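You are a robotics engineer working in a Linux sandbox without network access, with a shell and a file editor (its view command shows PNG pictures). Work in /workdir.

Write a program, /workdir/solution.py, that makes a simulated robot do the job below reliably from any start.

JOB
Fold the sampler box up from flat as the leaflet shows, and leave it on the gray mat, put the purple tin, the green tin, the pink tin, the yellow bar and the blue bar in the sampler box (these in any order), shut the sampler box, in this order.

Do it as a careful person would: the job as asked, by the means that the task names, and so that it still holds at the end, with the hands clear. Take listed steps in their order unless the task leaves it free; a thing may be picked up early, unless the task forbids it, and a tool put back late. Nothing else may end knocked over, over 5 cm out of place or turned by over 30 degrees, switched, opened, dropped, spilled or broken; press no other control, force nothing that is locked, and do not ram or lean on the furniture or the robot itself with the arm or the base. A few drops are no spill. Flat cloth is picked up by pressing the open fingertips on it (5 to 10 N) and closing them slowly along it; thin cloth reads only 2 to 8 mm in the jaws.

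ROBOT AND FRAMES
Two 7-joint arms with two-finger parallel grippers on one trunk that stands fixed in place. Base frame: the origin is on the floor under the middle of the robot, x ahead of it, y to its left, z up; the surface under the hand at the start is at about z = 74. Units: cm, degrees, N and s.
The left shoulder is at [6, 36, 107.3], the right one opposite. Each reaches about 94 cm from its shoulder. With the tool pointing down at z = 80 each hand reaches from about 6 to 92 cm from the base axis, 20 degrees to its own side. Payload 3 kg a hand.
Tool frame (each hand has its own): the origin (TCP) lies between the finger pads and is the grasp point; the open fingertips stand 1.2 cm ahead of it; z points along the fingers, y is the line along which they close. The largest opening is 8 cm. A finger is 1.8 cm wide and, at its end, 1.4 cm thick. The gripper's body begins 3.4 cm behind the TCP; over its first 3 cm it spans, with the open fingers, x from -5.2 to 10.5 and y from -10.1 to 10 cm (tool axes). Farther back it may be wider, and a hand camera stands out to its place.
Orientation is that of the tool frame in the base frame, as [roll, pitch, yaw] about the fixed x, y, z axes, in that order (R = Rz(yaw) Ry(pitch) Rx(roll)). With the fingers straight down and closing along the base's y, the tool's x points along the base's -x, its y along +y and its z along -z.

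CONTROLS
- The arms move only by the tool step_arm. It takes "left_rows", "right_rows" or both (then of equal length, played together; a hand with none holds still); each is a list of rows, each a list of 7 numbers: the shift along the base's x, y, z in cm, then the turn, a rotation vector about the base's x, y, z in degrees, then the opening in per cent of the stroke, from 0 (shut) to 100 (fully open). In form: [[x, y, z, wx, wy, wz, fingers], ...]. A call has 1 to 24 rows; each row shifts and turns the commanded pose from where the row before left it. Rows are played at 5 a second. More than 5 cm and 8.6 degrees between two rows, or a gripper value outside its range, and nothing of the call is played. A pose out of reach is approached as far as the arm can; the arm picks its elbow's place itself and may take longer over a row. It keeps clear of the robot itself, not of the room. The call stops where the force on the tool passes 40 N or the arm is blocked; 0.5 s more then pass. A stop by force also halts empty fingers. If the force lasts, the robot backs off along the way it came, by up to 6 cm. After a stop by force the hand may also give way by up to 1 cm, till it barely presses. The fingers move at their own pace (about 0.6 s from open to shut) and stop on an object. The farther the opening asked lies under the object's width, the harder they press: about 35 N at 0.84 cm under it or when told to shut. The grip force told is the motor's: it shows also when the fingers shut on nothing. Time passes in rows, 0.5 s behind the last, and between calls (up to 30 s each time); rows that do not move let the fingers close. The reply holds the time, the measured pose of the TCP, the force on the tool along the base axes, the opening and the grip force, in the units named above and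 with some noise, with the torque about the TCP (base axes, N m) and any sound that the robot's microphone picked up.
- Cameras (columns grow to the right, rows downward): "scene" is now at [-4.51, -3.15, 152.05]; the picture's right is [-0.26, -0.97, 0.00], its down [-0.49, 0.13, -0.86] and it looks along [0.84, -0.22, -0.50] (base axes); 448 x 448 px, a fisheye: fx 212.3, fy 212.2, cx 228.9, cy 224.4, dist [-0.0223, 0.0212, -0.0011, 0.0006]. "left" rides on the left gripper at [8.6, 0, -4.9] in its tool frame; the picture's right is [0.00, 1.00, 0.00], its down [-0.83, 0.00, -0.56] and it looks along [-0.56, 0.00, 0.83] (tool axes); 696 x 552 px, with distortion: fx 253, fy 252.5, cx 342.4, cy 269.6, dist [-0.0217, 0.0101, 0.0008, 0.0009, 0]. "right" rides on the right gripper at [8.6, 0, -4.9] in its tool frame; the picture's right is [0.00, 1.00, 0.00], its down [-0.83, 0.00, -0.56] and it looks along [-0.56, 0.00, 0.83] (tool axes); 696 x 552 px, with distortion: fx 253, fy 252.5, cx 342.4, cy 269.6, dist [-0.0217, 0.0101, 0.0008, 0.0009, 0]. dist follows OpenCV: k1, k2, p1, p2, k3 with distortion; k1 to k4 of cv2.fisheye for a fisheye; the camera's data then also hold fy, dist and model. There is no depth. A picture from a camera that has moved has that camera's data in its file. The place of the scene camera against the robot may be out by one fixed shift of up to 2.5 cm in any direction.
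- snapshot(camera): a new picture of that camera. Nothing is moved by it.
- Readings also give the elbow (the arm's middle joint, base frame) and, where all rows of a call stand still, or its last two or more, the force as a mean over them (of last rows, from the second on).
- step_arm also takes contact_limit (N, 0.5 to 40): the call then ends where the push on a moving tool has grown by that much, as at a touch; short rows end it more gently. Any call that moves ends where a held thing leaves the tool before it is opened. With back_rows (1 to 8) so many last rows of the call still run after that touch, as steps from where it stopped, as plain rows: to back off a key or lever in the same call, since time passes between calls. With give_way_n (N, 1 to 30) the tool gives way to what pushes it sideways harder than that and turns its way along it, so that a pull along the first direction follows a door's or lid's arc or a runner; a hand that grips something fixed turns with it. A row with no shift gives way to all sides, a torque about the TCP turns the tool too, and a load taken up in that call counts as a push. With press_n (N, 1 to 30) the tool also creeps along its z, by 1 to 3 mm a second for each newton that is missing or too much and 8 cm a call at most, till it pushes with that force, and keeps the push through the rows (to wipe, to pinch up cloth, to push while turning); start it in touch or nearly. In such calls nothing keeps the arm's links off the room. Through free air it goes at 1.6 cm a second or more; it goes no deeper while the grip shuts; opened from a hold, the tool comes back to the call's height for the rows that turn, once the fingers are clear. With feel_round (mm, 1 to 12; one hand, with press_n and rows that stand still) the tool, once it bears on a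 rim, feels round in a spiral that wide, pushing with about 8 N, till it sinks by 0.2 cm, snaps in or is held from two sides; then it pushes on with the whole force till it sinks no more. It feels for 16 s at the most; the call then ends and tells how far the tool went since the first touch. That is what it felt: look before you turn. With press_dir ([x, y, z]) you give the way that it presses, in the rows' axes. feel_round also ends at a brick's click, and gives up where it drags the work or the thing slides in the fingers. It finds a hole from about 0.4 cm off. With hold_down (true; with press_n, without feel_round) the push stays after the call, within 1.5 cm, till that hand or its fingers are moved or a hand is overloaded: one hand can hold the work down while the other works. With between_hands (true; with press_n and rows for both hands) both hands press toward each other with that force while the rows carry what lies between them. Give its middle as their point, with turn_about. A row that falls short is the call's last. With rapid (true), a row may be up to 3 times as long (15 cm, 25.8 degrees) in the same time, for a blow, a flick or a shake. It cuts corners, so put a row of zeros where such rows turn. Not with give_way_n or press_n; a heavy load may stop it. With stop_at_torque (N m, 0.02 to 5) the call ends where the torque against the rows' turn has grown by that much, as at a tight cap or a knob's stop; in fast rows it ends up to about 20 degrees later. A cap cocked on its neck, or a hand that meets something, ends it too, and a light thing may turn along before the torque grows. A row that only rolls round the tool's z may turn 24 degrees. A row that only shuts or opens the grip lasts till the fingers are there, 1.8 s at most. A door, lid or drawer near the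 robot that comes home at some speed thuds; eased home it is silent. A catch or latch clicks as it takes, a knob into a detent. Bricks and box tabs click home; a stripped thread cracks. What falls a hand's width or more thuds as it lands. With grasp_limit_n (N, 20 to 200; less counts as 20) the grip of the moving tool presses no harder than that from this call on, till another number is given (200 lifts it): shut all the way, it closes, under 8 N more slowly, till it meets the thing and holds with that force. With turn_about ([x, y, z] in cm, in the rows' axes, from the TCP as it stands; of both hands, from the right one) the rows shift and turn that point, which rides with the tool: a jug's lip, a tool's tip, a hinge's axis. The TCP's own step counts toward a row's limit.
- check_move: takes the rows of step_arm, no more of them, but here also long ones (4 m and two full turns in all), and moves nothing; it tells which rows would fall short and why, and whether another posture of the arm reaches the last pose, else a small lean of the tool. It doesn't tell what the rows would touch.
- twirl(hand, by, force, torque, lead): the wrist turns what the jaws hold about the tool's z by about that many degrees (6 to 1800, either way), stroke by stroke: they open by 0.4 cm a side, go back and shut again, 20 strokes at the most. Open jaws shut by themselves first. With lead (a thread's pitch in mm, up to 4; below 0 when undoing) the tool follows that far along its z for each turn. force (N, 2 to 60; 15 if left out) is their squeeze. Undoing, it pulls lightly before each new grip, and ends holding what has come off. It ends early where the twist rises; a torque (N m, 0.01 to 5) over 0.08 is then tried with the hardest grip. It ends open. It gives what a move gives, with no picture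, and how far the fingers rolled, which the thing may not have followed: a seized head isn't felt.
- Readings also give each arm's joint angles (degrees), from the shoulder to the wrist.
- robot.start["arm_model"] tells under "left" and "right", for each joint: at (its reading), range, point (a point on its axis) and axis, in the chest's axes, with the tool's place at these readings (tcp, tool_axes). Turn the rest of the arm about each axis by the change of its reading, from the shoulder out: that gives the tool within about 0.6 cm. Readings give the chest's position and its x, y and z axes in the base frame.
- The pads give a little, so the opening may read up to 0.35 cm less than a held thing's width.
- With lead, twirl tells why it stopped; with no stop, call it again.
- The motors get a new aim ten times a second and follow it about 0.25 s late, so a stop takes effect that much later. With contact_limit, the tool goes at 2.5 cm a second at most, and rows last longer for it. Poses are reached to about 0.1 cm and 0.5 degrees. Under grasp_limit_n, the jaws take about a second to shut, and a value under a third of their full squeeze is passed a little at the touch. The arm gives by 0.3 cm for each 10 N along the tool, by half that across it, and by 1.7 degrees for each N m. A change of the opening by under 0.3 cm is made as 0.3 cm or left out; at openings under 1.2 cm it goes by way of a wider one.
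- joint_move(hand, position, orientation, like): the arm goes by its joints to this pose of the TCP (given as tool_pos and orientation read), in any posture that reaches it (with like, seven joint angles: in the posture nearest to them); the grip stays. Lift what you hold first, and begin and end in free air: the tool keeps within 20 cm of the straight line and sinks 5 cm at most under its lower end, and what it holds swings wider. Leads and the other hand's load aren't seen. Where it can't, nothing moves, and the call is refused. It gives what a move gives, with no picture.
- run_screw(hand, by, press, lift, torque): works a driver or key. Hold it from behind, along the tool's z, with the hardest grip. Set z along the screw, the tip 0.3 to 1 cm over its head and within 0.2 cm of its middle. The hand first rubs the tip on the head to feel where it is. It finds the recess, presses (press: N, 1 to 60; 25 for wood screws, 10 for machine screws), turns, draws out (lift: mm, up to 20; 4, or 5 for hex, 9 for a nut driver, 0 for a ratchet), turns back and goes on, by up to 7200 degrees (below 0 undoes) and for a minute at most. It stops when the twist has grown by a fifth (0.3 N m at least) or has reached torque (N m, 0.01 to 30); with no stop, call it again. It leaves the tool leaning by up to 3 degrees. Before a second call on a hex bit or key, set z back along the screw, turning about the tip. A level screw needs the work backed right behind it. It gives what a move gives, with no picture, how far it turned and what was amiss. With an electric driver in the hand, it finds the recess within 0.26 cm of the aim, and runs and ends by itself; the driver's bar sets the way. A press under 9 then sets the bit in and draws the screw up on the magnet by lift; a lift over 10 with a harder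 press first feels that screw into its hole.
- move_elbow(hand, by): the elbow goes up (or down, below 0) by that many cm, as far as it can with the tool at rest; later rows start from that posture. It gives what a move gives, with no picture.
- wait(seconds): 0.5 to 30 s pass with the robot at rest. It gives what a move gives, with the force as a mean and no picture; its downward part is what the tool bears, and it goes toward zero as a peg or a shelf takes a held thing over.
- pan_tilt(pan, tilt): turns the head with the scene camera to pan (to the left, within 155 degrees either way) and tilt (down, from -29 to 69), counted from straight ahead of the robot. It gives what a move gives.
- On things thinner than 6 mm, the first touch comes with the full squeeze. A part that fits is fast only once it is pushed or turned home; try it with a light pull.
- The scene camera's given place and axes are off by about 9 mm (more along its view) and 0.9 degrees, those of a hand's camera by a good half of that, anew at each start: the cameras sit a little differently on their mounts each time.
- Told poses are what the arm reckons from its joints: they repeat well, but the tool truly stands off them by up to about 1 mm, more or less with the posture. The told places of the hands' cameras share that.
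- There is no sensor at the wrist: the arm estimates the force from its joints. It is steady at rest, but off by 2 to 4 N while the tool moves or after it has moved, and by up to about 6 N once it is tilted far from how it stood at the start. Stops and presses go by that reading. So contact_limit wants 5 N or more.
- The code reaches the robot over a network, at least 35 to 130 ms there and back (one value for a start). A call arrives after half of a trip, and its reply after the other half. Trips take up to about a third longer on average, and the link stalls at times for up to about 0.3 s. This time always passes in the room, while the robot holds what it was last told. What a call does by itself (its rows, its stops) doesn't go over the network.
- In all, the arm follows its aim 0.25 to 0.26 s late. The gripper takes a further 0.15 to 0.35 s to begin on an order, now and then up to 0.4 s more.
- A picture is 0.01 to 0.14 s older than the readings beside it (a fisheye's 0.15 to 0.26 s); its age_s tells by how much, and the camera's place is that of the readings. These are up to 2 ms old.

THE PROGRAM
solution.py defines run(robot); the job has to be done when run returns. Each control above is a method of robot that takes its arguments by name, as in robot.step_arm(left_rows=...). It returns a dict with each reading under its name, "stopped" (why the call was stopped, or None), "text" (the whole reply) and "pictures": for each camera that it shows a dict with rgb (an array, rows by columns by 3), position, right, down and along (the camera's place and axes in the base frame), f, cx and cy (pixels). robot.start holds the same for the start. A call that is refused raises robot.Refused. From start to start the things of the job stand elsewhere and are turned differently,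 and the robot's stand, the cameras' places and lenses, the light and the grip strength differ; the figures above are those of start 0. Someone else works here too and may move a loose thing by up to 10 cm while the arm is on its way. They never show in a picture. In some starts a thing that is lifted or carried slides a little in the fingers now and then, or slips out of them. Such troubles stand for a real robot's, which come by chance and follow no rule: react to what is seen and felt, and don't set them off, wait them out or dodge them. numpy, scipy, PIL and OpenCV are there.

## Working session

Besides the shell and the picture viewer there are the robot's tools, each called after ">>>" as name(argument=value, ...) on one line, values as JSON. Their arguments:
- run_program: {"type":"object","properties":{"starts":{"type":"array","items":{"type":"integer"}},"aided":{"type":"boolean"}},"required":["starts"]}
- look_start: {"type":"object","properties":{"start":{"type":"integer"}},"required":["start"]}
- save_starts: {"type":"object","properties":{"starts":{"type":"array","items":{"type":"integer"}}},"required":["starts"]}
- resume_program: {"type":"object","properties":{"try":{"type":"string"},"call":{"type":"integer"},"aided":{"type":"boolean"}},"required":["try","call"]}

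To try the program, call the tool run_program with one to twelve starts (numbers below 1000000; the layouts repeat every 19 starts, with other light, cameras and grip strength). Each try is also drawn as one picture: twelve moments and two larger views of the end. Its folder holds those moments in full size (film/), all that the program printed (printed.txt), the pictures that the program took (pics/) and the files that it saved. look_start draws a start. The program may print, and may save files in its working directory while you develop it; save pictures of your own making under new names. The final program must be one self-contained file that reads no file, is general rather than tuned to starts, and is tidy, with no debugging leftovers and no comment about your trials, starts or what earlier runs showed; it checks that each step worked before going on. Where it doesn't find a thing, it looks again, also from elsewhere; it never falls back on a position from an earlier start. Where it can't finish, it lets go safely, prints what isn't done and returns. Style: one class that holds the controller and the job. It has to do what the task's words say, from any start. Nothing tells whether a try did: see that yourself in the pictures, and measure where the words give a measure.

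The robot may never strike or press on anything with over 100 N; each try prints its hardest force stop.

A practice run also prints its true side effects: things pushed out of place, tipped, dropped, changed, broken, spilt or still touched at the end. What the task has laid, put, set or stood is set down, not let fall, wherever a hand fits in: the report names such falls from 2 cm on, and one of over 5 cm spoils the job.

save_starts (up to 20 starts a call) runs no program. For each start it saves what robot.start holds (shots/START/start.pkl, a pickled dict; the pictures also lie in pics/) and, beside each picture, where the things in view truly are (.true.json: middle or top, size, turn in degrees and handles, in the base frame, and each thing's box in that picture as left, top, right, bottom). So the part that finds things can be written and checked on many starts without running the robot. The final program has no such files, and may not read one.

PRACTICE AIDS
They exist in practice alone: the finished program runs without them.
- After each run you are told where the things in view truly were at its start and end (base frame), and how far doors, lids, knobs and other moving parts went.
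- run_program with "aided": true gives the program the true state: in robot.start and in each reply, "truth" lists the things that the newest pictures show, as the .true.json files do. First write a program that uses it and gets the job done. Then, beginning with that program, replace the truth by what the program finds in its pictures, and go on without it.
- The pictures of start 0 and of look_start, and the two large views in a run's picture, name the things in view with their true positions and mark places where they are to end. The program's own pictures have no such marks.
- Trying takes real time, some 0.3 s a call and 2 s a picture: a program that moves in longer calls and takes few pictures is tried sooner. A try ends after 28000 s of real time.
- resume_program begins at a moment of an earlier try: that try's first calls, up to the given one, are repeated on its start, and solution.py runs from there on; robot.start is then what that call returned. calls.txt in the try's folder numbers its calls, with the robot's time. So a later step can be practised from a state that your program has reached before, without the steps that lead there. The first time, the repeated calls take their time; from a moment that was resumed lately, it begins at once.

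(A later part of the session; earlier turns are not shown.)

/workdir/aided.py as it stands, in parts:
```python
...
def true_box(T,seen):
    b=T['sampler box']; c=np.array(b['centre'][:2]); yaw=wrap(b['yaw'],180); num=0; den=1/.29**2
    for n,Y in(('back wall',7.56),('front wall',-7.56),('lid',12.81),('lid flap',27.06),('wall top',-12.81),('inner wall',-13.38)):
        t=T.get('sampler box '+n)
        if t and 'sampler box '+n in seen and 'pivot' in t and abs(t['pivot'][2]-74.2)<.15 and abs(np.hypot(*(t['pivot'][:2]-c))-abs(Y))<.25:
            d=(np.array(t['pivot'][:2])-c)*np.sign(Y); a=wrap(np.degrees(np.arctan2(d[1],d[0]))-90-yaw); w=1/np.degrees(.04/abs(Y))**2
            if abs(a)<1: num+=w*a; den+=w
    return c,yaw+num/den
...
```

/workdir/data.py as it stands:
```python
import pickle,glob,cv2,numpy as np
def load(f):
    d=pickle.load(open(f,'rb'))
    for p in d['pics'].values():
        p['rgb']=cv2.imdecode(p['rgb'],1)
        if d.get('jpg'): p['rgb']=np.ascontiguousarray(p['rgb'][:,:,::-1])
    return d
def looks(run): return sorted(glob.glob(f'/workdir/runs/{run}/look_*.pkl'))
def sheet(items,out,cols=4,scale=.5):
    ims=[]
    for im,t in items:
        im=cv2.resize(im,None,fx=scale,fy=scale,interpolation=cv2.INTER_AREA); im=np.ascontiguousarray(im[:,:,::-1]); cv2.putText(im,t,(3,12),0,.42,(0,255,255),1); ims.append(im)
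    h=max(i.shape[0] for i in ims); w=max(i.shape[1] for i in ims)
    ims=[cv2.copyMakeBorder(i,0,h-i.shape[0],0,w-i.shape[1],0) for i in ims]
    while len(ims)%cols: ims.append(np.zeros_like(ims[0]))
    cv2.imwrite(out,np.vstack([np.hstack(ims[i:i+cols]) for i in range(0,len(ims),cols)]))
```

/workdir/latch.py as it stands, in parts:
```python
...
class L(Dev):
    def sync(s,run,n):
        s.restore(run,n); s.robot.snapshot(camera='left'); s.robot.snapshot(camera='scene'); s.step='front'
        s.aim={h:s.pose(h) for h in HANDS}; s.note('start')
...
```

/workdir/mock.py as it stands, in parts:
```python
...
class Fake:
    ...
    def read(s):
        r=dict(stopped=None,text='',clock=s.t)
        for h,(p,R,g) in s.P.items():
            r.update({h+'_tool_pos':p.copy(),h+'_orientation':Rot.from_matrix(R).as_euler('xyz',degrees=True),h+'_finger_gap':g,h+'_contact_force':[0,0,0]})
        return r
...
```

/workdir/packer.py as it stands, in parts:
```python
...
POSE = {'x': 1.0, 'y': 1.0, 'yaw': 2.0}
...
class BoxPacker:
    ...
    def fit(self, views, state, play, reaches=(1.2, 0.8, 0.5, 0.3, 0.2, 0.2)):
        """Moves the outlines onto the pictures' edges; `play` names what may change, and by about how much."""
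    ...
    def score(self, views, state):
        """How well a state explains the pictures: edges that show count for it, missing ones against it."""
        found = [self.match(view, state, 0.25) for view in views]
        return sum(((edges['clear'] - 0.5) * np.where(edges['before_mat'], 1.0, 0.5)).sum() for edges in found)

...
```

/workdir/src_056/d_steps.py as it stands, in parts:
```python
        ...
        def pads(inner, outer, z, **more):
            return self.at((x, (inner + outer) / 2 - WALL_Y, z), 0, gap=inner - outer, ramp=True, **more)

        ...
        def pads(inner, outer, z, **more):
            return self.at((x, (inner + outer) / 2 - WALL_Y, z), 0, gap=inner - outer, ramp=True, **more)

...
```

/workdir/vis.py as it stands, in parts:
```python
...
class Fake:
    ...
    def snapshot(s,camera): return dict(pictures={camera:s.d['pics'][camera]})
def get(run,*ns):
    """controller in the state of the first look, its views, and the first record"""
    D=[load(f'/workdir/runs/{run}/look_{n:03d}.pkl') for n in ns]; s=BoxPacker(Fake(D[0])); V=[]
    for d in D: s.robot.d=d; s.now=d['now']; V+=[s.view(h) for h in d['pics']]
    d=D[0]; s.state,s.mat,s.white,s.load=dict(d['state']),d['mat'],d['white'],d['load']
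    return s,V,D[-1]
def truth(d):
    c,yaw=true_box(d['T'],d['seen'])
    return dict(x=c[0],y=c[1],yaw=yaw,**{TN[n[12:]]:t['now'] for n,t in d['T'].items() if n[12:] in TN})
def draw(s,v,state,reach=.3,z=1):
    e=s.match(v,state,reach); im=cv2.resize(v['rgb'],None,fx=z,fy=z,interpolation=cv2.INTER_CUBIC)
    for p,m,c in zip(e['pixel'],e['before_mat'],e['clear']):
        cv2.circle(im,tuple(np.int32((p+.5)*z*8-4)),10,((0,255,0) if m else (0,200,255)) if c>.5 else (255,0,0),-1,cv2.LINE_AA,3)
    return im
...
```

```bash
cd /workdir && cut -c1-260 runs/073_start114/trace.txt; echo; head -40 runs/073_start111/trace.txt | cut -c1-260
```

```text
  calibrate True mat [ 62. -11.] L8 211:0.79 238:0.79 100:0.88 158:0.82 164:0.84 173:0.78 190:0.83 240:0.82 at 57.7 -7.1 201.7 err 0.10 0.02 0.1 
== fold the near side t=15 #12
  look L10 353:0.81 at 57.7 -7.0 201.7 err 0.10 0.06 0.0 
  look L12 136:0.79 at 54.4 -12.4 187.1 err 0.04 -0.04 0.1 
  look L14 135:0.79 at 54.3 -13.3 183.3 err 0.07 -0.04 0.1 
  look L16 131:0.79 at 54.5 -13.6 181.5 err 0.11 -0.03 -0.0 
  look L18 205:0.79 at 54.5 -13.5 181.5 err 0.08 0.14 0.2 
  look L19 30:0.85 at 54.6 -13.5 181.6 err 0.08 0.14 0.7 
floor -0.030 t=43 #38 q6=15| L 16.5 -5.6 0.5 F 1 -1 0 g0.0 | R 0.1 11.5 0.3 F -5 2 21 g8.0 | box 0.2 0.1 y-1 
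one t=48 #39 q6=15| L 16.5 -5.4 0.6 F 1 1 0 g0.0 | R 0.1 11.6 0.3 F -7 1 19 g8.0 | box -0.1 0.2 y-2 nS=7
two t=52 #40 q6=15| L 12.1 -5.5 4.4 F 4 -0 2 g0.0 | R 0.1 11.6 0.3 F -6 1 19 g8.0 | box -0.1 0.2 y-2 nS=70
end t=54 #41 q6=15| L 7.1 -5.4 2.8 F 6 1 6 g0.0 | R 0.1 11.6 0.3 F -7 1 18 g8.0 | box -0.1 0.2 y-2 nBE=-8 nFE=-8 nS=141
  review nS=48 L21 104:0.84 110:0.79 at 54.6 -13.7 180.5 err 0.09 0.03 0.1 nS 82:48
>> again: fold the near side t=66 #47
  look L23 210:0.74 at 54.6 -13.6 180.5 err 0.08 0.13 0.1 nS 82:48
  look L24 34:0.68 at 54.6 -14.7 180.8 err 0.10 -0.97 0.4 nS 82:47
  NOTE left hand out of reach, approached as far as the arm can: row 16 (row 16: the arm would meet the other arm; short by 0.5 cm and 0.0 degrees)
>> fold the near side: a pose is out of reach
  review nS=47 L26 102:0.85 106:0.78 at 54.3 -13.7 180.4 err 0.11 0.01 0.0 nS 82:47
>> again: fold the near side t=89 #63
  look L28 210:0.74 at 54.3 -13.6 180.4 err 0.10 0.12 0.0 nS 82:48
  look L29 32:0.69 at 54.2 -14.7 180.5 err 0.00 -0.97 0.0 nS 82:47
  NOTE left hand out of reach, approached as far as the arm can: row 13 (row 13: the arm would meet the other arm; short by 0.5 cm and 0.0 degrees)
>> fold the near side: a pose is out of reach
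  review nS=47 L31 102:0.85 102:0.79 at 54.0 -13.7 180.4 err 0.14 0.04 0.1 nS 82:47
>> again: fold the near side t=112 #79
  look L33 207:0.75 at 54.0 -13.6 180.4 err 0.11 0.13 -0.0 nS 82:48
  look L34 31:0.72 at 54.0 -14.7 180.6 err 0.02 -1.00 0.6 nS 82:47
  NOTE left hand out of reach, approached as far as the arm can: row 13 (row 13: the arm would meet the other arm; short by 0.5 cm and 0.0 degrees)
>> fold the near side: a pose is out of reach
  review nS=47 L36 101:0.85 102:0.79 at 53.7 -13.7 180.3 err 0.05 0.03 0.1 nS 82:47
>> again: fold the near side t=135 #95

  calibrate True mat [67. -6.] L8 145:0.77 220:0.82 87:0.80 183:0.85 131:0.77 186:0.83 167:0.79 228:0.84 at 60.4 -7.3 195.6 err 0.11 0.07 -0.1 
== fold the near side t=15 #12
  look L10 315:0.80 at 60.4 -7.3 195.6 err 0.08 0.12 -0.2 
  look L12 131:0.75 at 59.1 -8.5 187.3 err 0.02 0.08 0.4 
  look L14 130:0.77 at 58.9 -8.7 184.9 err 0.04 0.01 0.2 
  look L16 114:0.77 at 59.0 -8.7 183.7 err 0.02 -0.01 0.1 
  look L18 108:0.77 at 59.2 -8.7 182.9 err 0.06 -0.03 0.1 
  look L20 108:0.76 at 59.4 -8.8 182.0 err 0.06 0.02 0.1 
  look L22 199:0.81 at 59.4 -8.6 181.9 err 0.05 0.16 0.1 
  look L23 35:0.75 at 59.4 -8.6 182.1 err 0.08 0.18 0.3 
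floor 0.060 t=46 #44 q6=22| L 16.6 -5.6 0.6 F -2 -1 -1 g0.0 | R 0.1 11.4 0.3 F -4 1 18 g8.0 | box 0.2 0.2 y-0 
one t=50 #45 q6=22| L 16.4 -5.5 0.6 F -0 -2 -2 g0.0 | R 0.1 11.5 0.3 F -4 2 18 g8.0 | box -0.1 0.3 y-1 nS=6
two t=54 #46 q6=22| L 12.1 -5.3 4.7 F 2 -3 2 g0.0 | R 0.1 11.5 0.3 F -4 2 18 g8.0 | box -0.1 0.3 y-1 nS=69
end t=57 #47 q6=22| L 7.1 -5.5 2.7 F 3 1 4 g0.0 | R 0.1 11.5 0.3 F -4 2 17 g8.0 | box -0.1 0.3 y-1 nBE=-8 nS=141 nFE=-8
  review nS=83 L25 108:0.79 182:0.85 at 59.4 -8.9 180.9 err 0.09 0.04 0.1 
done t=68 #53 q6=22| L 0.3 -12.2 14.0 F 0 -2 -1 g0.0 | R -0.6 21.7 14.0 F -0 -0 -1 g8.0 | box 0.1 0.0 y0 nBE=-0 nS=82 nFE=-0
== fold the far side t=68 #53
  look L27 212:0.86 at 59.4 -8.9 181.0 err 0.11 0.02 0.1 
  look L28 43:0.92 at 59.5 -8.7 180.8 err 0.17 0.21 0.2 
floor 0.030 t=82 #65 q6=30| L -0.0 -11.3 0.3 F 5 -5 21 g8.0 | R -16.4 5.5 0.6 F 1 0 -1 g0.0 | box 0.1 0.2 y0 
one t=86 #66 q6=31| L -0.0 -11.2 0.3 F 7 -4 22 g8.0 | R -16.5 5.6 0.6 F -1 1 -2 g0.0 | box 0.3 0.3 y-1 fS=7
two t=90 #67 q6=31| L -0.0 -11.2 0.3 F 6 -3 21 g8.0 | R -12.1 5.4 4.5 F -4 0 -1 g0.0 | box 0.3 0.3 y-1 fS=70
end t=93 #68 q6=31| L -0.0 -11.2 0.3 F 6 -3 22 g8.0 | R -7.2 5.5 2.8 F -5 -2 3 g0.0 | box 0.3 0.3 y-1 fBE=-6 fS=140 fFE=-6
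  review fS=82 L30 90:0.88 109:0.89 at 59.3 -8.9 180.2 err 0.11 0.07 0.1 
done t=106 #74 q6=31| L -0.1 -12.2 14.0 F -1 -0 -2 g8.0 | R -0.3 21.7 14.0 F -0 0 -1 g0.0 | box 0.1 0.1 y-0 fBE=-0 fS=81 fFE=-0
== fold the far front ear t=106 #74
  swing 2.2 s [ -8.  36.  26. 105.   7.  38. -83.] [ 0.02  0.06 -0.02]
  look L32 190:0.87 at 59.3 -9.0 180.2 err 0.09 0.00 0.2 
  look L33 89:0.90 at 59.3 -9.0 180.1 err -0.10 0.00 -0.1 fS 90:80
pinch t=120 #83 q6=29| L -8.9 -3.9 3.2 F -1 -2 -2 g0.8 | R -9.3 4.9 3.1 F -0 1 -1 g0.2 | box -0.1 0.0 y-0 fS=90 fFE=172
  review fFE=95 L35 80:0.89 125:0.90 at 59.4 -8.9 180.4 err -0.02 0.00 0.2 
done t=128 #88 q6=30| L 0.0 -11.9 14.0 F -1 -2 -0 g5.0 | R 0.2 22.1 14.1 F 0 -1 -1 g3.0 | box -0.0 0.0 y-0 fS=81 fFE=94
== fold the far back ear t=128 #88
  swing 3.1 s [  0.  40.  13.  93.   5.  46. -83.] [ 0.01 -0.03  0.02]
  look L37 166:0.86 at 59.4 -8.8 180.4 err 0.04 0.12 -0.0 
  look L38 66:0.95 at 59.7 -8.8 180.5 err 0.07 0.13 0.2 fFE 86:97
pinch t=144 #97 q6=32| L -9.1 -5.0 3.0 F -4 -3 -1 g0.2 | R -8.9 3.9 3.2 F 3 0 0 g0.8 | box -0.0 0.2 y0 fBE=172 fS=90 fFE=86
  review fBE=102 L40 88:0.78 147:0.85 at 59.6 -8.9 180.4 err 0.14 0.10 0.1 fBE 94:102 fS 82:89 fFE 86:97
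done t=152 #102 q6=33| L -0.0 -12.1 14.0 F -2 -1 -1 g3.0 | R 0.0 21.9 14.0 F 1 0 -1 g5.0 | box 0.1 0.1 y-0 fBE=94 fS=82
== fold the near front ear t=152 #102
```

```bash
cd /workdir && awk '/== fold the front/,/== fold the near wing/' runs/073_start111/trace.txt | cut -c1-230
```

```text
== fold the front t=200 #131
  swing 2.1 s [-17.  24.  35. 126.  -5.  31. -72.] [ 0.04  0.02 -0.02]
  look L52 193:0.93 at 59.4 -8.9 180.9 err 0.12 0.03 0.3 
  look L53 54:0.91 at 59.7 -8.9 181.1 err 0.14 -0.04 0.2 
floor 0.050 t=216 #144 q6=20| L 5.8 -20.9 0.6 F -1 1 -2 g0.0 | R 0.1 6.7 0.7 F 2 -1 20 g0.0 | box 0.1 -0.0 y-0 fBE=96 nBE=98 fS=88 nS=87
one t=222 #146 q6=20| L 5.8 -20.9 0.6 F -2 -2 -2 g0.0 | R 0.1 6.8 0.7 F 2 2 20 g0.0 | box 0.1 0.1 y-0 IW=9 WT=4
two t=228 #148 q6=20| L 5.8 -14.3 8.3 F 0 -3 -2 g0.0 | R 0.1 6.8 0.7 F 1 2 20 g0.0 | box 0.1 0.1 y-0 IW=23 WT=16 FW=40
  look L54 45:0.88 at 59.8 -9.1 180.6 err 0.22 -0.08 -0.3 
up t=232 #150 q6=10| L 5.8 -6.4 8.0 F -2 -5 -2 g0.6 | R 0.1 6.7 0.7 F 2 2 20 g0.0 | box 0.1 -0.1 y0 WT=17 FW=90 nFE=90
on t=234 #151 q6=9| L 5.8 -5.3 7.2 F 2 -3 10 g0.5 | R 0.1 6.6 0.7 F 1 1 19 g0.0 | box 0.1 -0.1 y0 IW=24 WT=36
creased t=238 #153 q6=8| L 5.8 -5.1 6.0 F 2 -1 8 g0.5 | R 0.3 15.9 4.2 F 1 0 -1 g8.0 | box 0.1 -0.1 y0 nBE=96 nS=90 IW=22 WT=98 FW=89 nFE=91
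astride t=245 #157 q6=8| L 5.8 -7.3 6.3 F -2 1 1 g7.6 | R -0.0 16.0 0.5 F 5 0 15 g8.0 | box 0.1 -0.1 y0 fBE=94 nS=86 IW=19 WT=75 FW=79 nFE=88
in t=249 #159 q6=20| L 5.9 -6.4 1.1 F -1 0 -2 g2.8 | R -0.0 16.0 0.5 F 4 -0 16 g8.0 | box 0.1 -0.1 y0 nS=89 IW=65 WT=91 FW=89 nFE=90
pads t=256 #162 q6=22| L 5.8 -7.0 1.4 F 0 -2 -2 g0.8 | R -0.0 16.0 2.9 F -1 0 -1 g8.0 | box 0.1 0.3 y-1 IW=108 WT=72 FW=90
shut t=261 #164 q6=22| L 5.7 -7.0 1.1 F 1 -1 7 g1.3 | R -0.0 16.0 2.9 F -1 0 -1 g8.0 | box 0.0 0.1 y-1 IW=100 WT=74
  STOP t=268 #171 stopped in row 2 (left hand): the force on the tool passed its limit at 40 N (the readings are from after the stop); the commanded pose is now the mea
  at stop t=268 #171 q6=22| L 5.5 -6.9 1.1 F 2 -2 1 g1.2 | R -0.0 16.0 2.9 F -0 -0 -1 g8.0 | box -0.2 0.1 y0 IW=100
>> fold the front: stopped in row 2 (left hand): the force on the tool passed its limit at 40 N (the readings are from after the stop); the commanded pose is now the measured one
  review FW=88 WT=70 IW=99 L56 68:1.00 188:0.92 at 60.0 -9.2 180.7 err 0.04 0.02 0.2 
>> again: fold the front t=275 #176
  look L58 312:0.91 at 60.1 -9.2 180.4 err 0.15 -0.04 -0.3 
caught t=287 #183 q6=17| L 5.8 -5.3 6.5 F -2 -3 -1 g8.0 | R -0.1 16.0 0.5 F 2 0 15 g8.0 | box 0.1 -0.0 y1 nS=82 IW=52 WT=47 FW=77 nFE=95 fFE=90
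over t=291 #184 q6=20| L 5.8 -6.2 4.2 F 1 -1 4 g4.8 | R -0.1 16.0 0.5 F 2 1 14 g8.0 | box 0.1 -0.0 y1 nS=91 IW=73 WT=49 FW=80 nFE=94
  STOP t=293 #185 stopped in row 6 (left hand): the force on the tool changed by as much as was asked; the commanded pose now lies on the row's line, as far along as th
  at stop t=293 #185 q6=20| L 5.7 -6.1 3.5 F -0 -3 -0 g3.1 | R -0.2 16.0 0.5 F -2 -1 2 g8.0 | box 0.0 0.2 y1 nS=86 IW=78 WT=58 FW=88 nFE=90
>> fold the front: stopped in row 6 (left hand): the force on the tool changed by as much as was asked; the commanded pose now lies on the row's line, as far along as the tool got
  review FW=51 WT=62 IW=46 L60 46:0.82 177:0.76 at 60.2 -9.8 181.0 err 0.16 0.09 -0.1 IW 57:46 WT 52:62
>> again: fold the front t=300 #190
  look L62 311:0.91 at 60.2 -9.8 180.8 err 0.16 0.12 -0.1 WT 52:60
caught t=312 #197 q6=20| L 5.8 -5.4 6.5 F -1 -4 -0 g8.0 | R -0.0 16.0 0.5 F 4 -1 13 g8.0 | box 0.1 0.1 y0 nS=82 IW=53 WT=47 FW=74 nFE=91 fFE=87
over t=316 #198 q6=21| L 5.7 -6.2 4.3 F 3 -2 7 g4.8 | R -0.0 16.0 0.5 F 3 -1 13 g8.0 | box 0.1 0.1 y0 nS=91 IW=78 WT=44 FW=79 nFE=94
  STOP t=318 #199 stopped in row 7 (left hand): the force on the tool changed by as much as was asked; the commanded pose now lies on the row's line, as far along as th
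  at stop t=318 #199 q6=21| L 5.7 -5.9 3.6 F -2 -1 -2 g3.1 | R -0.1 16.0 0.5 F 1 -0 4 g8.0 | box 0.1 0.5 y0 nS=88 IW=90 WT=46 FW=86 nFE=89
>> fold the front: stopped in row 7 (left hand): the force on the tool changed by as much as was asked; the commanded pose now lies on the row's line, as far along as the tool got
  review FW=51 WT=49 IW=53 L64 49:0.98 178:0.92 at 60.3 -10.7 180.8 err 0.16 0.06 -0.1 IW 60:53 WT 39:49
>> again: fold the front t=325 #204
  look L66 319:0.91 at 60.2 -10.7 180.8 err 0.10 0.11 -0.0 WT 39:46
caught t=337 #211 q6=21| L 5.9 -5.4 6.5 F -1 -3 -0 g8.0 | R -0.1 16.0 0.5 F 4 0 13 g8.0 | box 0.1 0.1 y0 nS=82 IW=60 WT=38 FW=75 nFE=87
over t=341 #212 q6=21| L 5.8 -6.1 4.0 F 1 0 2 g4.8 | R -0.1 16.0 0.5 F 3 -0 13 g8.0 | box 0.1 0.1 y0 nS=90 IW=80 WT=44 FW=80 nFE=89
in t=344 #213 q6=21| L 5.8 -6.3 1.2 F -2 -2 -1 g2.8 | R -0.1 16.0 0.5 F 3 1 15 g8.0 | box 0.1 0.1 y0 IW=97 WT=61 FW=88
pads t=350 #216 q6=23| L 5.8 -7.0 1.6 F -1 -2 -0 g0.8 | R 0.0 16.0 2.9 F 1 1 -0 g8.0 | box 0.1 0.3 y0 nS=88 IW=108 WT=72 FW=90
shut t=354 #218 q6=23| L 5.7 -6.9 1.1 F -0 0 3 g0.8 | R 0.0 16.0 2.9 F 1 1 0 g8.0 | box 0.0 0.3 y0 
  SOUND t=360 heard: click, click
down t=360 #224 q6=23| L 5.7 -6.9 1.0 F 7 -7 27 g0.8 | R 0.1 16.0 2.9 F 1 1 0 g8.0 | box 0.0 0.4 y0 IW=97 WT=84
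seat t=364 #227 q6=23| L 5.8 -7.0 0.9 F 11 -6 28 g2.5 | R 0.1 16.0 2.9 F 1 1 0 g8.0 | box 0.1 0.1 y0 IW=90 WT=89 nFE=91
  review FW=89 WT=77 IW=98 L68 72:0.91 186:0.87 at 60.1 -10.8 181.2 err -0.01 0.04 0.3 nS 89:80 IW 90:98 WT 89:77
done t=368 #231 q6=30| L -0.2 -12.2 14.1 F -0 -2 -2 g2.5 | R -0.1 21.9 14.0 F 2 -0 -0 g8.0 | box -0.0 0.0 y-0 nFE=90 fFE=90
== fold the near wing t=368 #231
```

```bash
cd /workdir && cat > t_side.py <<'EOF'
from vis import *
run=sys.argv[1]; ns=list(map(int,sys.argv[2:]))
s,V,d=get(run,*ns); T=truth(d); ims=[]
for a in (0,20,40,60,80):
    st=s.fit(V,{**s.state,'near side':a},{**POSE,'near side':8.0}); print(a,round(st['near side']),round(s.score(V,st),1),[round(s.score([v],st),1) for v in V])
    if a in(40,80):
        for v in V: ims.append((draw(s,v,st,.25),'%d'%st['near side']))
sheet(ims,'/workdir/pics/t.png',2,1)
EOF
python3 t_side.py 073_start114 20 21
```

```text
0 0 36.9 [np.float64(21.1), np.float64(15.8)]
20 20 37.6 [np.float64(21.3), np.float64(16.3)]
40 48 77.8 [np.float64(40.9), np.float64(36.9)]
60 79 74.8 [np.float64(42.3), np.float64(32.5)]
80 85 69.0 [np.float64(38.8), np.float64(30.2)]
```

View /workdir/pics/t.png

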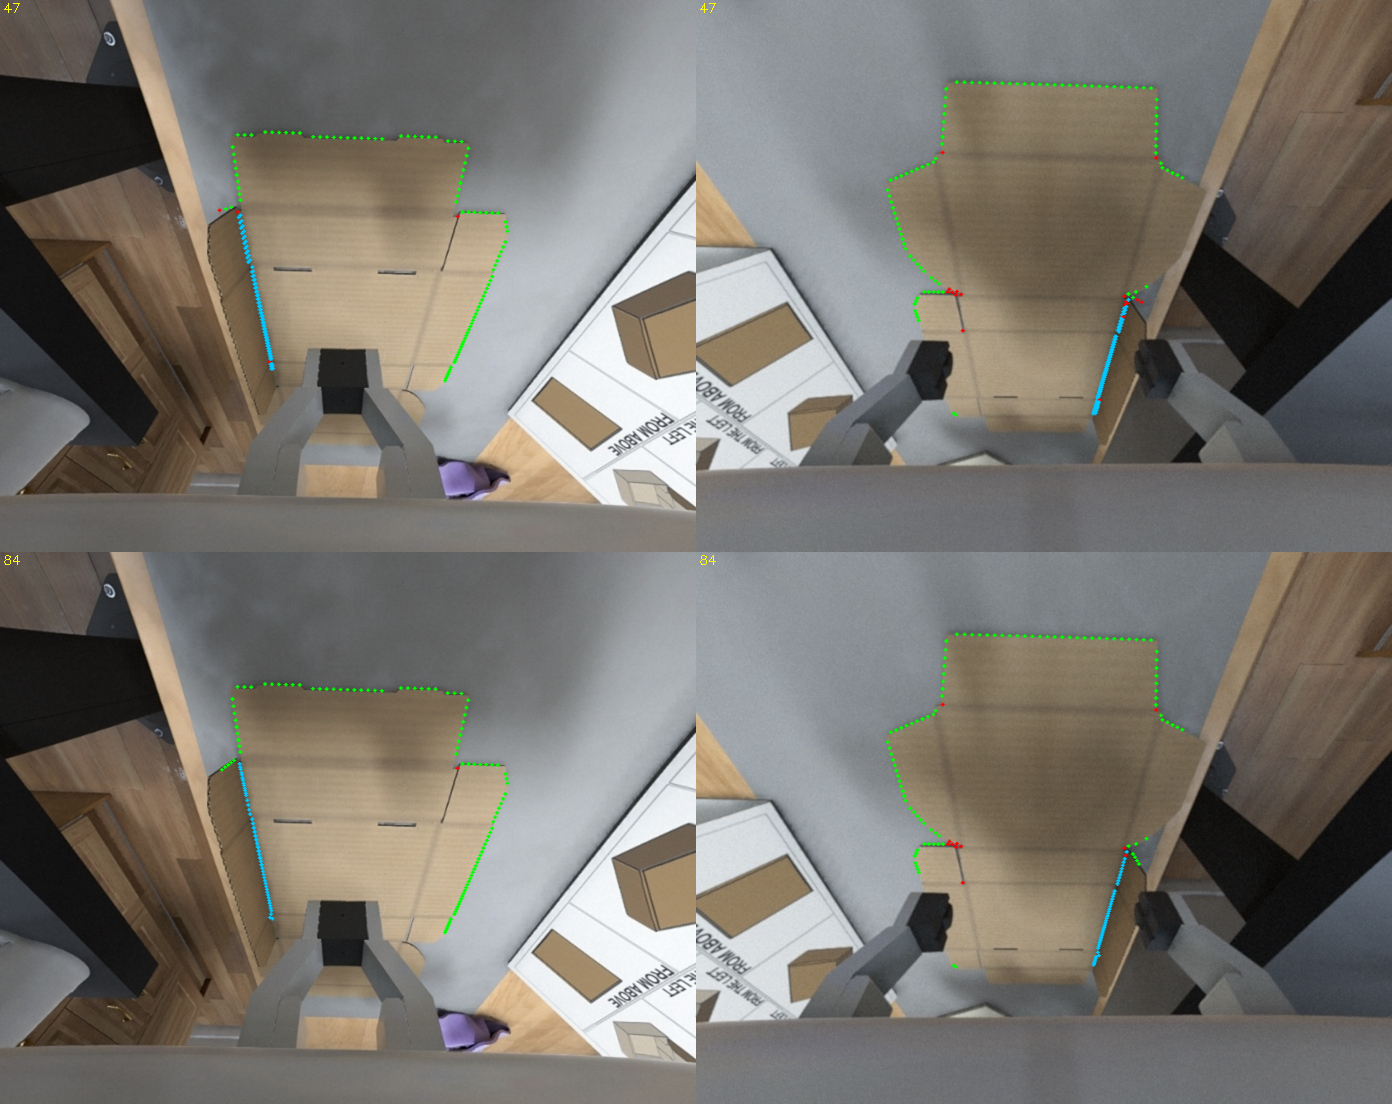

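```bash
cd /workdir
python3 - <<'EOF'
import sys; sys.path.insert(0,'/workdir')
from data import *
for run,ns in (('073_start114',(18,19,21,23,24,29)),('073_start111',(22,23,25,27,28))):
  for n in ns:
    d=load(f'/workdir/runs/{run}/look_{n:03d}.pkl'); w=d['now']
    print(run,n,d['tag'][-22:],*(f"{h[0]} {np.round(w[h+'_joint angles'])} el {np.round(w[h+'_elbow'])}" for h in('left','right')))
EOF
cat latch.py; grep -h "^pads\|^shut \|^down t.*R -*0.* 16.0\|SOUND" runs/069*/trace.txt runs/07[01]*/trace.txt | cut -c1-150 | head -40
```

```text
073_start114 18 ear side/fold_side/pin l [ 32.  24.  19. 124. -13.  35. -27.] el [ 21.  23. 133.] r [ 30.  15. -17. 137.   9.  28.   5.] el [ 21. -30. 136.]
073_start114 19 ld_side/fold/lift_edge l [ 33.  26.  18. 124. -15.  32. -26.] el [ 22.  22. 132.] r [ 17.  29.  -3. 135.   6.  15.   7.] el [ 28. -30. 131.]
073_start114 21 ely/bent/review/review l [ 20.  25.  18. 114. -11.  43. -43.] el [ 24.  26. 133.] r [ -2.   8.   2. 139.  -0.  34. -91.] el [ 18. -36. 137.]
073_start114 23 ear side/fold_side/pin l [ 30.  24.  21. 124. -15.  35. -28.] el [ 22.  23. 133.] r [ 16.  14.  -4. 138.   2.  28.  11.] el [ 21. -32. 136.]
073_start114 24 ld_side/fold/lift_edge l [ 31.  26.  20. 124. -16.  32. -27.] el [ 23.  23. 132.] r [ 15.  29.  -2. 135.   4.  15.  10.] el [ 28. -30. 131.]
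073_start114 29 ld_side/fold/lift_edge l [ 32.  26.  19. 124. -16.  32. -27.] el [ 22.  23. 132.] r [ 17.  29.  -3. 136.   5.  15.   8.] el [ 28. -30. 131.]
073_start111 22 ear side/fold_side/pin l [ 22.  24.  22. 124. -16.  34. -32.] el [ 23.  26. 133.] r [ 31.  22. -15. 125.  10.  34.   7.] el [ 24. -28. 133.]
073_start111 23 ld_side/fold/lift_edge l [ 23.  26.  21. 124. -17.  32. -31.] el [ 24.  25. 132.] r [ 24.  35.  -6. 123.   9.  22.   8.] el [ 29. -27. 128.]
073_start111 25 ely/bent/review/review l [ 12.  27.  21. 111. -13.  44. -48.] el [ 26.  29. 132.] r [  2.  15.   4. 128.  -2.  37. -86.] el [ 22. -35. 136.]
073_start111 27 far side/fold_side/pin l [ 28.  31.   4. 110.  -3.  40.  35.] el [ 26.  24. 130.] r [ 14.  42.   6.  90.  -5.  49. -70.] el [ 32. -29. 125.]
073_start111 28 ld_side/fold/lift_edge l [ 29.  43.   3. 107.  -4.  30.  36.] el [ 30.  22. 125.] r [ 15.  44.   4.  89.  -4.  47. -71.] el [ 33. -28. 124.]
from aided import *
class L(Dev):
    def sync(s,run,n):
        s.restore(run,n); s.robot.snapshot(camera='left'); s.robot.snapshot(camera='scene'); s.step='front'
        s.aim={h:s.pose(h) for h in HANDS}; s.note('start')
    def n(s,t): s.robot.snapshot(camera='left'); s.note(t)
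    def variant(s):
        pads=s.front_pads
        s.go('right', [dict(by=UP * 3, step=0.6)], onward=True)
        s.clicked=False
        for z in (1.55, 1.8):
            s.go('left', [pads(2.5, -0.3, z, step=0.3), pads(1.1, -0.15, z, rows=5), dict(rows=2)], onward=True, grasp_limit_n=200); s.n('pads')
            s.go('left', [dict(gap=0, rows=6)], onward=True, grasp_limit_n=20); s.n('pinch')
            s.go('left', [pads(1.1, -0.15, z), dict(rows=3)], onward=True); s.n('eased')
            s.go('left', [pads(1.1, -0.15, 0.85, step=0.2)], onward=True); s.n('palm')
            s.go('left', [dict(gap=0, rows=6)], grasp_limit_n=20); s.n('shut')
            for _ in range(10):
                if s.clicked or s.now['left_finger_gap'] > 1.0 or s.now['left_contact_force'][2] > 34: break
                s.go('left', [dict(by=-UP * 0.2, rows=2)], onward=True)
            s.n('down')
            s.go('left', [pads(0.6, 0, 1.0, step=0.4), pads(1.6, -0.9, 1.0, rows=5)], onward=True); s.n('open')
            if s.clicked: break
pads t=299 #173 q6=23| L 5.8 -7.0 1.2 F 1 -0 1 g1.3 | R -0.0 16.0 2.9 F 0 -3 -0 g8.0 | box 0.1 0.1 y0 WT=74 IW=100
shut t=302 #175 q6=23| L 5.7 -7.0 1.0 F 1 -1 6 g1.1 | R 0.0 16.0 2.9 F 0 -3 -0 g8.0 | box 0.0 0.1 y0 WT=73 IW=102
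down t=302 #175 q6=99| L 5.7 -7.0 1.0 F 1 -1 6 g1.1 | R 0.0 16.0 2.9 F 0 -3 -0 g8.0 | box 0.0 0.1 y0 
pads t=334 #191 q6=24| L 5.8 -7.0 1.2 F 1 1 1 g1.3 | R -0.1 16.0 3.0 F -0 -2 -2 g8.0 | box 0.2 0.0 y-1 FW=89 WT=75 IW=98
shut t=337 #193 q6=24| L 5.8 -7.0 1.1 F 2 -0 6 g0.8 | R -0.0 16.0 3.0 F -0 -2 -2 g8.0 | box 0.1 0.3 y0 WT=72 IW=108
  SOUND t=343 heard: click, click
down t=343 #199 q6=24| L 5.8 -7.0 1.0 F 6 -6 28 g0.8 | R -0.0 16.0 3.1 F -0 -2 -2 g8.0 | box 0.1 0.3 y0 WT=83 IW=97
pads t=294 #178 q6=22| L 5.8 -7.1 1.1 F 0 3 2 g1.5 | R -0.1 16.0 2.9 F -0 -1 -1 g8.0 | box 0.1 -0.1 y-0 nS=89 WT=77 IW=94
shut t=298 #180 q6=22| L 5.7 -7.1 1.0 F 2 0 6 g0.8 | R -0.1 16.0 2.9 F -0 -1 -1 g8.0 | box -0.0 0.2 y-0 WT=73 IW=107
  SOUND t=302 heard: click, click
down t=302 #184 q6=22| L 5.7 -7.1 1.0 F 6 -3 21 g0.8 | R -0.0 16.0 2.9 F -1 -1 -1 g8.0 | box -0.1 0.2 y-0 WT=83 IW=97
pads t=280 #178 q6=22| L 5.8 -7.1 1.3 F 0 -0 -1 g1.2 | R 0.1 16.1 3.0 F 2 -1 -0 g8.0 | box 0.0 0.0 y-1 t1 
shut t=284 #180 q6=22| L 5.8 -7.1 1.0 F -0 0 3 g0.8 | R 0.1 16.1 3.0 F 2 -1 0 g8.0 | box 0.2 0.2 y0 IW=107
  SOUND t=291 heard: click, click
down t=291 #187 q6=22| L 5.7 -7.0 0.9 F 7 -9 31 g0.8 | R 0.1 16.0 3.1 F 2 -1 0 g8.0 | box 0.1 0.3 y0 WT=84 IW=97 nBE=94
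pads t=338 #33 q6=23| L 5.8 -7.0 1.3 F 1 3 0 g1.3 | R 0.0 16.0 3.0 F -0 0 -0 g8.0 | box 0.0 0.1 y-0 FW=89 WT=73 IW=101
shut t=341 #35 q6=23| L 5.8 -7.0 1.1 F 0 3 2 g1.1 | R 0.0 16.0 3.0 F -0 0 -0 g8.0 | box -0.1 0.1 y-0 IW=103
pads t=357 #45 q6=23| L 5.9 -7.1 1.4 F -1 5 -0 g1.2 | R 0.1 16.0 3.0 F -0 0 -0 g8.0 | box -0.1 0.1 y1 WT=71
shut t=361 #47 q6=23| L 5.8 -7.0 1.0 F 0 3 5 g0.8 | R 0.1 16.0 3.0 F -0 -0 -0 g8.0 | box -0.1 0.1 y1 WT=74
  SOUND t=368 heard: click, click
pads t=299 #5 q6=23| L 5.8 -7.1 1.6 F 1 -1 1 g1.5 | R -0.0 16.0 2.9 F -0 -2 -0 g8.0 | box 0.1 -0.2 y0 t2 BW=2 WT=78 IW=92
shut t=308 #13 q6=23| L 5.8 -7.1 1.0 F 1 -2 3 g0.8 | R -0.0 16.0 2.9 F -0 -2 -0 g8.0 | box 0.2 0.2 y0 WT=80 IW=100
  SOUND t=315 heard: click, click
down t=315 #21 q6=23| L 5.7 -7.0 0.9 F 9 -11 31 g0.8 | R -0.0 16.0 3.0 F -0 -2 -1 g8.0 | box 0.1 0.2 y0 WT=83 IW=97
```

```bash
cd /workdir && grep "^in t" runs/06[2-9]*/trace.txt runs/07*/trace.txt | cut -c1-170; grep -B1 "^in t" runs/073_start111/trace.txt | head -3 >/dev/null; grep -c . runs/073_start111/calls.txt; sed -n '155,162p;174,178p' runs/073_start111/calls.txt; sed -n 1,200p src/e_items.py | head -0
```

```text
runs/069_start100/trace.txt:in t=294 #171 q6=20| L 5.8 -6.4 1.2 F -0 0 1 g2.8 | R -0.1 16.0 0.6 F 4 -4 14 g8.0 | box 0.1 -0.1 y0 nS=89 nFE=90 FW=89 WT=88 IW=68
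runs/069_start100/trace.txt:in t=330 #189 q6=21| L 5.9 -6.4 1.3 F -0 1 2 g2.8 | R -0.1 16.0 0.6 F 4 -3 14 g8.0 | box 0.1 0.0 y0 nS=88 nFE=90 FW=88 WT=71 IW=85
runs/069_start102/trace.txt:in t=290 #176 q6=20| L 5.8 -6.5 1.1 F 1 2 1 g2.8 | R -0.1 16.0 0.5 F 3 -1 16 g8.0 | box 0.1 -0.0 y-0 nS=90 nFE=90 FW=89 WT=97 IW=60
runs/069_start108/trace.txt:in t=275 #175 q6=19| L 5.7 -6.5 1.1 F 2 1 1 g2.8 | R -0.0 16.0 0.5 F 4 -3 13 g8.0 | box 0.1 -0.1 y-1 FW=88 WT=83 IW=73 nFE=90 nS=89
runs/070_start102/trace.txt:in t=334 #31 q6=20| L 5.8 -6.4 1.3 F 0 3 1 g2.8 | R -0.0 16.0 0.5 F 2 -0 14 g8.0 | box 0.0 0.1 y-0 nS=88 nFE=90 FW=88 WT=66 IW=92
runs/073_start111/trace.txt:in t=249 #159 q6=20| L 5.9 -6.4 1.1 F -1 0 -2 g2.8 | R -0.0 16.0 0.5 F 4 -0 16 g8.0 | box 0.1 -0.1 y0 nS=89 IW=65 WT=91 FW=89 nFE=90
runs/073_start111/trace.txt:in t=344 #213 q6=21| L 5.8 -6.3 1.2 F -2 -2 -1 g2.8 | R -0.1 16.0 0.5 F 3 1 15 g8.0 | box 0.1 0.1 y0 IW=97 WT=61 FW=88
468
155 240.2 s step_arm
156 240.9 s step_arm
157 244.9 s step_arm
158 247.1 s step_arm
159 249.2 s step_arm
160 250.8 s step_arm
161 253.7 s step_arm
162 255.9 s step_arm
174 275.2 s step_arm
175 275.2 s snapshot
176 275.3 s snapshot
177 279.2 s step_arm
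178 279.2 s snapshot
```

```bash
cd /workdir && grep -h -A1 "^in t" runs/05[3-9]*/trace.txt runs/06[0-6]*/trace.txt | grep -v "^--" | cut -c1-160 | awk 'NR%2==1' | wc -l; grep "^shut t" runs/05[3-9]*/trace.txt runs/06*/trace.txt | sed 's/|.*| L/ L/; s/| R.*|/|/' | cut -c6-130 | head -50
```

```text
19
054_start19/trace.txt:shut t=258 #159 q6=21| L 5.7 -7.0 1.0 F -0 1 4 g0.8 | box 0.1 0.3 y0 WT=73
056_start20/trace.txt:shut t=279 #167 q6=19| L 5.8 -7.0 1.1 F -1 0 7 g0.8 | box 0.0 0.2 y0 WT=73 IW=107
056_start45/trace.txt:shut t=270 #148 q6=19| L 5.8 -7.0 1.1 F 0 1 5 g0.8 | box -0.0 0.3 y0 IW=107 FW=90
056_start49/trace.txt:shut t=287 #171 q6=18| L 5.7 -7.1 1.0 F 1 -1 5 g0.8 | box -0.0 0.3 y-0 WT=72 IW=108
057_start42/trace.txt:shut t=332 #228 q6=17| L 5.8 -7.0 1.0 F 2 3 6 g0.8 | box -0.2 0.3 y0 WT=75 IW=106
057_start50/trace.txt:shut t=306 #191 q6=20| L 5.7 -7.0 1.0 F 4 -2 8 g1.4 | box -0.1 -0.0 y0 
057_start51/trace.txt:shut t=363 #227 q6=19| L 5.8 -7.1 1.1 F 2 -1 6 g0.8 | box -0.1 0.1 y-0 FW=90 IW=107
057_start52/trace.txt:shut t=274 #164 q6=19| L 5.7 -7.1 1.1 F 3 0 4 g0.8 | box -0.1 0.2 y-0 FW=90 IW=108
057_start53/trace.txt:shut t=296 #176 q6=22| L 5.8 -7.0 1.0 F -2 -1 4 g0.8 | box -0.0 0.3 y-0 WT=73 IW=107 nFE=90
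057_start54/trace.txt:shut t=267 #172 q6=23| L 5.7 -7.0 1.0 F -2 -2 1 g0.8 | box -0.3 0.3 y0 WT=73
058_start50/trace.txt:shut t=476 #42 q6=22| L 5.7 -7.0 1.1 F 1 -1 4 g0.8 | box -0.0 0.2 y0 WT=73
059_start55/trace.txt:shut t=270 #171 q6=22| L 5.7 -7.0 1.2 F 0 -3 10 g0.8 | box -0.1 0.3 y-1 FW=90 WT=72 IW=108
059_start56/trace.txt:shut t=265 #166 q6=23| L 5.7 -7.1 1.1 F 2 -1 5 g0.8 | box 0.1 0.2 y-0 WT=75 IW=106
059_start57/trace.txt:shut t=272 #171 q6=22| L 5.7 -7.0 1.1 F 1 -2 9 g0.8 | box -0.2 0.3 y0 IW=106 WT=74
059_start59/trace.txt:shut t=282 #174 q6=20| L 5.7 -7.0 1.1 F 2 -1 3 g0.8 | box -0.0 0.2 y0 IW=105 WT=75
059_start60/trace.txt:shut t=267 #171 q6=17| L 5.7 -7.0 1.1 F 0 -2 7 g0.8 | box -0.1 0.3 y0 WT=72 IW=108
059_start62/trace.txt:shut t=279 #171 q6=22| L 5.6 -7.0 1.2 F -1 -0 7 g0.8 | box -0.0 0.4 y0 IW=107 WT=73
059_start63/trace.txt:shut t=292 #190 q6=21| L 5.7 -6.9 1.2 F -0 1 8 g0.8 | box -0.1 0.5 y-0 WT=72 IW=108
059_start65/trace.txt:shut t=277 #180 q6=21| L 5.7 -7.1 1.1 F -0 -0 4 g0.8 | box -0.2 0.3 y-0 IW=107
069_start100/trace.txt:shut t=302 #175 q6=23| L 5.7 -7.0 1.0 F 1 -1 6 g1.1 | box 0.0 0.1 y0 WT=73 IW=102
069_start100/trace.txt:shut t=337 #193 q6=24| L 5.8 -7.0 1.1 F 2 -0 6 g0.8 | box 0.1 0.3 y0 WT=72 IW=108
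069_start102/trace.txt:shut t=298 #180 q6=22| L 5.7 -7.1 1.0 F 2 0 6 g0.8 | box -0.0 0.2 y-0 WT=73 IW=107
069_start108/trace.txt:shut t=284 #180 q6=22| L 5.8 -7.1 1.0 F -0 0 3 g0.8 | box 0.2 0.2 y0 IW=107
```

```bash
cd /workdir && cat > solution.py <<'EOF'
import sys
sys.path.insert(0,'/workdir')
from latch import *
def run(robot):
    s=L(robot); s.sync('073_start111',55); s.jaw['left']=0; s.clicked=False
    for _ in range(4):
        if s.now['left_finger_gap']<.95: break
        s.go('left',[dict(by=UP*.15,rows=3)],onward=True); s.n('lift')
    for _ in range(14):
        if s.clicked or s.now['left_contact_force'][2] > 34: break
        s.go('left', [dict(by=-UP * 0.2, rows=2)], onward=True); s.n('push')
    print(open('trace.txt').read())
EOF
```

```text
(no output)
```

>>> resume_program(try="073_start111", call=164, aided=true)

```text
start 111: the program ran to its end; ended at 276 s after 28 calls; force stops 0; side effects: sampler front is still touched; sampler inner is still touched; sampler roll is still touched; picture: runs/074_start111/film.png
truly, at the start (base frame, cm): sampler box middle [60.3, -7.4, 74.2], turned -164.0 degrees; gray mat top [67.1, -6.0, 74.0], turned -90.0 degrees; purple tin middle [73.9, 38.8, 75.9], turned -10.0 degrees; sampler box inside top [60.4, -7.5, 74.3], turned -164.0 degrees; green tin middle [72.3, 29.9, 75.9], turned -10.0 degrees; pink tin middle [70.7, 21.1, 75.9], turned -10.0 degrees; yellow bar middle [65.7, 36.2, 75.9], turned -10.0 degrees; blue bar middle [63.9, 26.3, 75.9], turned -10.0 degrees; sampler box back wall middle [63.1, -17.2, 74.2], turned to -0.0 degrees (shut 90.0, open 0.0); sampler box left back ear middle [74.3, -14.0, 74.2], turned to 0.0 degrees (shut 90.0, open 0.0);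 sampler box lid middle [65.7, -26.6, 74.2], turned to 0.0 degrees (shut 90.0, open 0.0); sampler box right back ear middle [51.7, -20.3, 74.2], turned to 0.0 degrees (shut 90.0, open 0.0); sampler box left side middle [71.7, -4.2, 74.2], turned to -0.0 degrees (shut 90.0, open 0.0); sampler box right side middle [49.0, -10.5, 74.2], turned to 0.0 degrees (shut 90.0, open 0.0); sampler box left lid wing middle [76.1, -24.1, 74.2], turned to 0.0 degrees (shut 90.0, open 0.0); sampler box right lid wing middle [55.4, -29.8, 74.2], turned to 0.0 degrees (shut 90.0, open 0.0)
truly, at the end (base frame, cm): sampler box middle [59.9, -9.4, 74.2], turned -179.0 degrees; gray mat top [67.1, -6.0, 74.0], turned -90.0 degrees; sampler box inside top [59.9, -9.5, 74.3], turned -179.0 degrees; pink tin middle [70.7, 21.1, 75.9], turned -10.0 degrees; blue bar middle [63.9, 26.3, 75.9], turned -10.0 degrees; sampler box right front ear middle [53.6, -2.2, 76.8], turned to 89.6 degrees (shut 90.0, open 0.0); sampler box lid middle [60.2, -29.3, 74.2], turned to 0.1 degrees (shut 90.0, open 0.0); sampler box front wall middle [59.8, -1.8, 76.8], turned to 89.6 degrees (shut 90.0, open 0.0); sampler box inner wall middle [59.8, -2.4, 76.9], turned to 96.6 degrees (shut 90.0, open 0.0); sampler box wall top middle [59.8, -2.1, 79.4], turned to 83.9 degrees (shut 90.0, open 0.0); sampler box back wall middle [60.1, -19.6, 74.2], turned to -0.3 degrees (shut 90.0, open 0.0); sampler box right side middle [50.8, -9.5, 76.8], turned to 88.9 degrees (shut 90.0, open 0.0); sampler box right back ear middle [53.7, -16.5, 76.8], turned to 95.1 degrees (shut 90.0, open 0.0); sampler box left back ear middle [66.3, -16.4, 76.8], turned to 93.5 degrees (shut 90.0, open 0.0); sampler box left front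 ear middle [66.1, -2.0, 76.8], turned to 89.6 degrees (shut 90.0, open 0.0); sampler box right lid wing middle [49.4, -29.8, 74.2], turned to 0.1 degrees (shut 90.0, open 0.0)
truly, parts that move: sampler box back wall turns from 90 (shut) to 0 (open) degrees: -0 at the start, -0.6 to 0.9 on the way, -0.3 at the end; sampler box left back ear turns from 90 (shut) to 0 (open) degrees: 0 at the start, -10.5 to 172 on the way, 93.5 at the end; sampler box lid turns from 90 (shut) to 0 (open) degrees: 0 at the start, -0.1 to 0.2 on the way, 0.1 at the end; sampler box right back ear turns from 90 (shut) to 0 (open) degrees: 0 at the start, -12.3 to 172 on the way, 95.1 at the end; sampler box left side turns from 90 (shut) to 0 (open) degrees: -0 at the start, -0 to 141 on the way, 87.5 at the end; sampler box right side turns from 90 (shut) to 0 (open) degrees: 0 at the start, -0.1 to 141.9 on the way, 88.9 at the end; sampler box left lid wing turns from 90 (shut) to 0 (open) degrees: 0 at the start, 0 to 0.1 on the way, 0.1 at the end; sampler box right lid wing turns from 90 (shut) to 0 (open) degrees: 0 at the start, 0 to 0.1 on the way, 0.1 at the end
start t=261 #2 q6=99| L 5.7 -6.9 1.0 F 1 -1 7 g1.3 | R -0.1 16.0 2.9 F -1 0 -1 g8.0 | box 0.0 0.1 y-1 fBE=94 nBE=95 fS=88 nS=88 IW=100 WT=74 FW=89 nFE=90 fFE=90
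lift t=262 #4 q6=22| L 5.7 -6.9 1.0 F -0 -0 5 g1.3 | R -0.1 16.0 2.9 F -1 0 -1 g8.0 | box 0.0 0.1 y-1 
lift t=264 #6 q6=22| L 5.8 -6.9 1.1 F -1 0 2 g1.2 | R -0.1 16.0 2.9 F -1 0 -1 g8.0 | box 0.0 0.1 y0 
lift t=265 #8 q6=22| L 5.8 -7.0 1.2 F -0 1 1 g1.2 | R -0.1 16.0 2.9 F -0 0 -1 g8.0 | box 0.0 0.0 y0 t1 IW=101
lift t=266 #10 q6=22| L 5.8 -7.0 1.3 F -1 -1 -0 g1.1 | R -0.1 16.0 2.9 F -0 0 -1 g8.0 | box 0.1 0.1 y0 t1 IW=103 WT=73
push t=267 #12 q6=22| L 5.8 -7.0 1.2 F -1 -1 1 g1.1 | R -0.1 16.0 2.9 F -1 0 -1 g8.0 | box 0.0 0.1 y0 t1 
push t=268 #14 q6=22| L 5.7 -7.0 1.1 F 0 -2 1 g1.1 | R -0.1 16.0 2.9 F -1 0 -1 g8.0 | box 0.0 0.1 y0 IW=104
push t=269 #16 q6=22| L 5.7 -7.0 1.1 F 1 -3 5 g1.0 | R -0.1 16.0 2.9 F -0 0 -1 g8.0 | box 0.0 0.1 y0 
push t=270 #18 q6=22| L 5.7 -7.0 1.1 F 3 -4 10 g1.0 | R -0.0 16.0 2.9 F -0 0 -1 g8.0 | box 0.0 0.1 y0 
push t=271 #20 q6=22| L 5.7 -7.0 1.1 F 4 -6 14 g1.0 | R -0.0 16.0 2.9 F -1 0 -1 g8.0 | box 0.0 0.1 y0 IW=105
push t=273 #22 q6=22| L 5.7 -7.0 1.1 F 6 -7 18 g0.9 | R -0.0 16.0 2.9 F -1 0 -1 g8.0 | box 0.0 0.1 y0 IW=107
push t=274 #24 q6=22| L 5.6 -7.0 1.0 F 5 -5 21 g0.8 | R -0.0 16.0 2.9 F -0 0 -1 g8.0 | box -0.1 0.3 y0 IW=103 WT=78
push t=275 #26 q6=22| L 5.6 -7.0 1.0 F 6 -7 25 g0.8 | R -0.0 16.0 2.9 F -0 0 -1 g8.0 | box -0.1 0.3 y0 IW=99 WT=82
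  SOUND t=276 heard: click, click
push t=276 #28 q6=22| L 5.7 -6.9 1.0 F 6 -7 27 g0.8 | R -0.0 16.0 2.9 F -0 0 -1 g8.0 | box -0.1 0.3 y0 IW=97 WT=84
```

```bash
cd /workdir && cat > solution.py <<'EOF'
import sys
sys.path.insert(0,'/workdir')
from latch import *
def run(robot):
    s=L(robot); s.sync('073_start111',55); pads=s.front_pads; out=[]
    def true(dy):
        s.robot.snapshot(camera='left'); s.robot.snapshot(camera='right'); c,yaw=true_box(s.T,s.seen); s.state.update(x=c[0],y=c[1]+dy,yaw=yaw)
    def trial(inner,outer,z,dy):
        true(dy)
        s.go('left',[pads(2.5,-.3,z,step=.3),pads(inner,outer,z,rows=5),dict(rows=2)],onward=True,grasp_limit_n=200)
        s.go('left',[dict(gap=0,rows=6)],onward=True,grasp_limit_n=20); s.n(f'pinch {inner} {outer} {z} {dy}')
        s.go('left',[pads(1.3,-.5,z,rows=3),pads(2.5,-.3,1.2,rows=5)],onward=True,grasp_limit_n=200)
    for dy in (0,.2,-.2):
        trial(1.0,-.7,1.1,dy)
    for dy in (0,.2,-.2):
        trial(1.0,-.7,.9,dy)
    s.go('right', [dict(by=UP * 3, step=0.6)], onward=True)
    for z in (1.55,1.1,.85):
        for dy in (0,.2,-.2): trial(1.1,-.15,z,dy)
    print('\n'.join(l[:30]+l[l.find('| L'):l.find('| R')]+l[l.find('| box'):] for l in open('trace.txt').read().splitlines()))
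EOF
```

```text
(no output)
```

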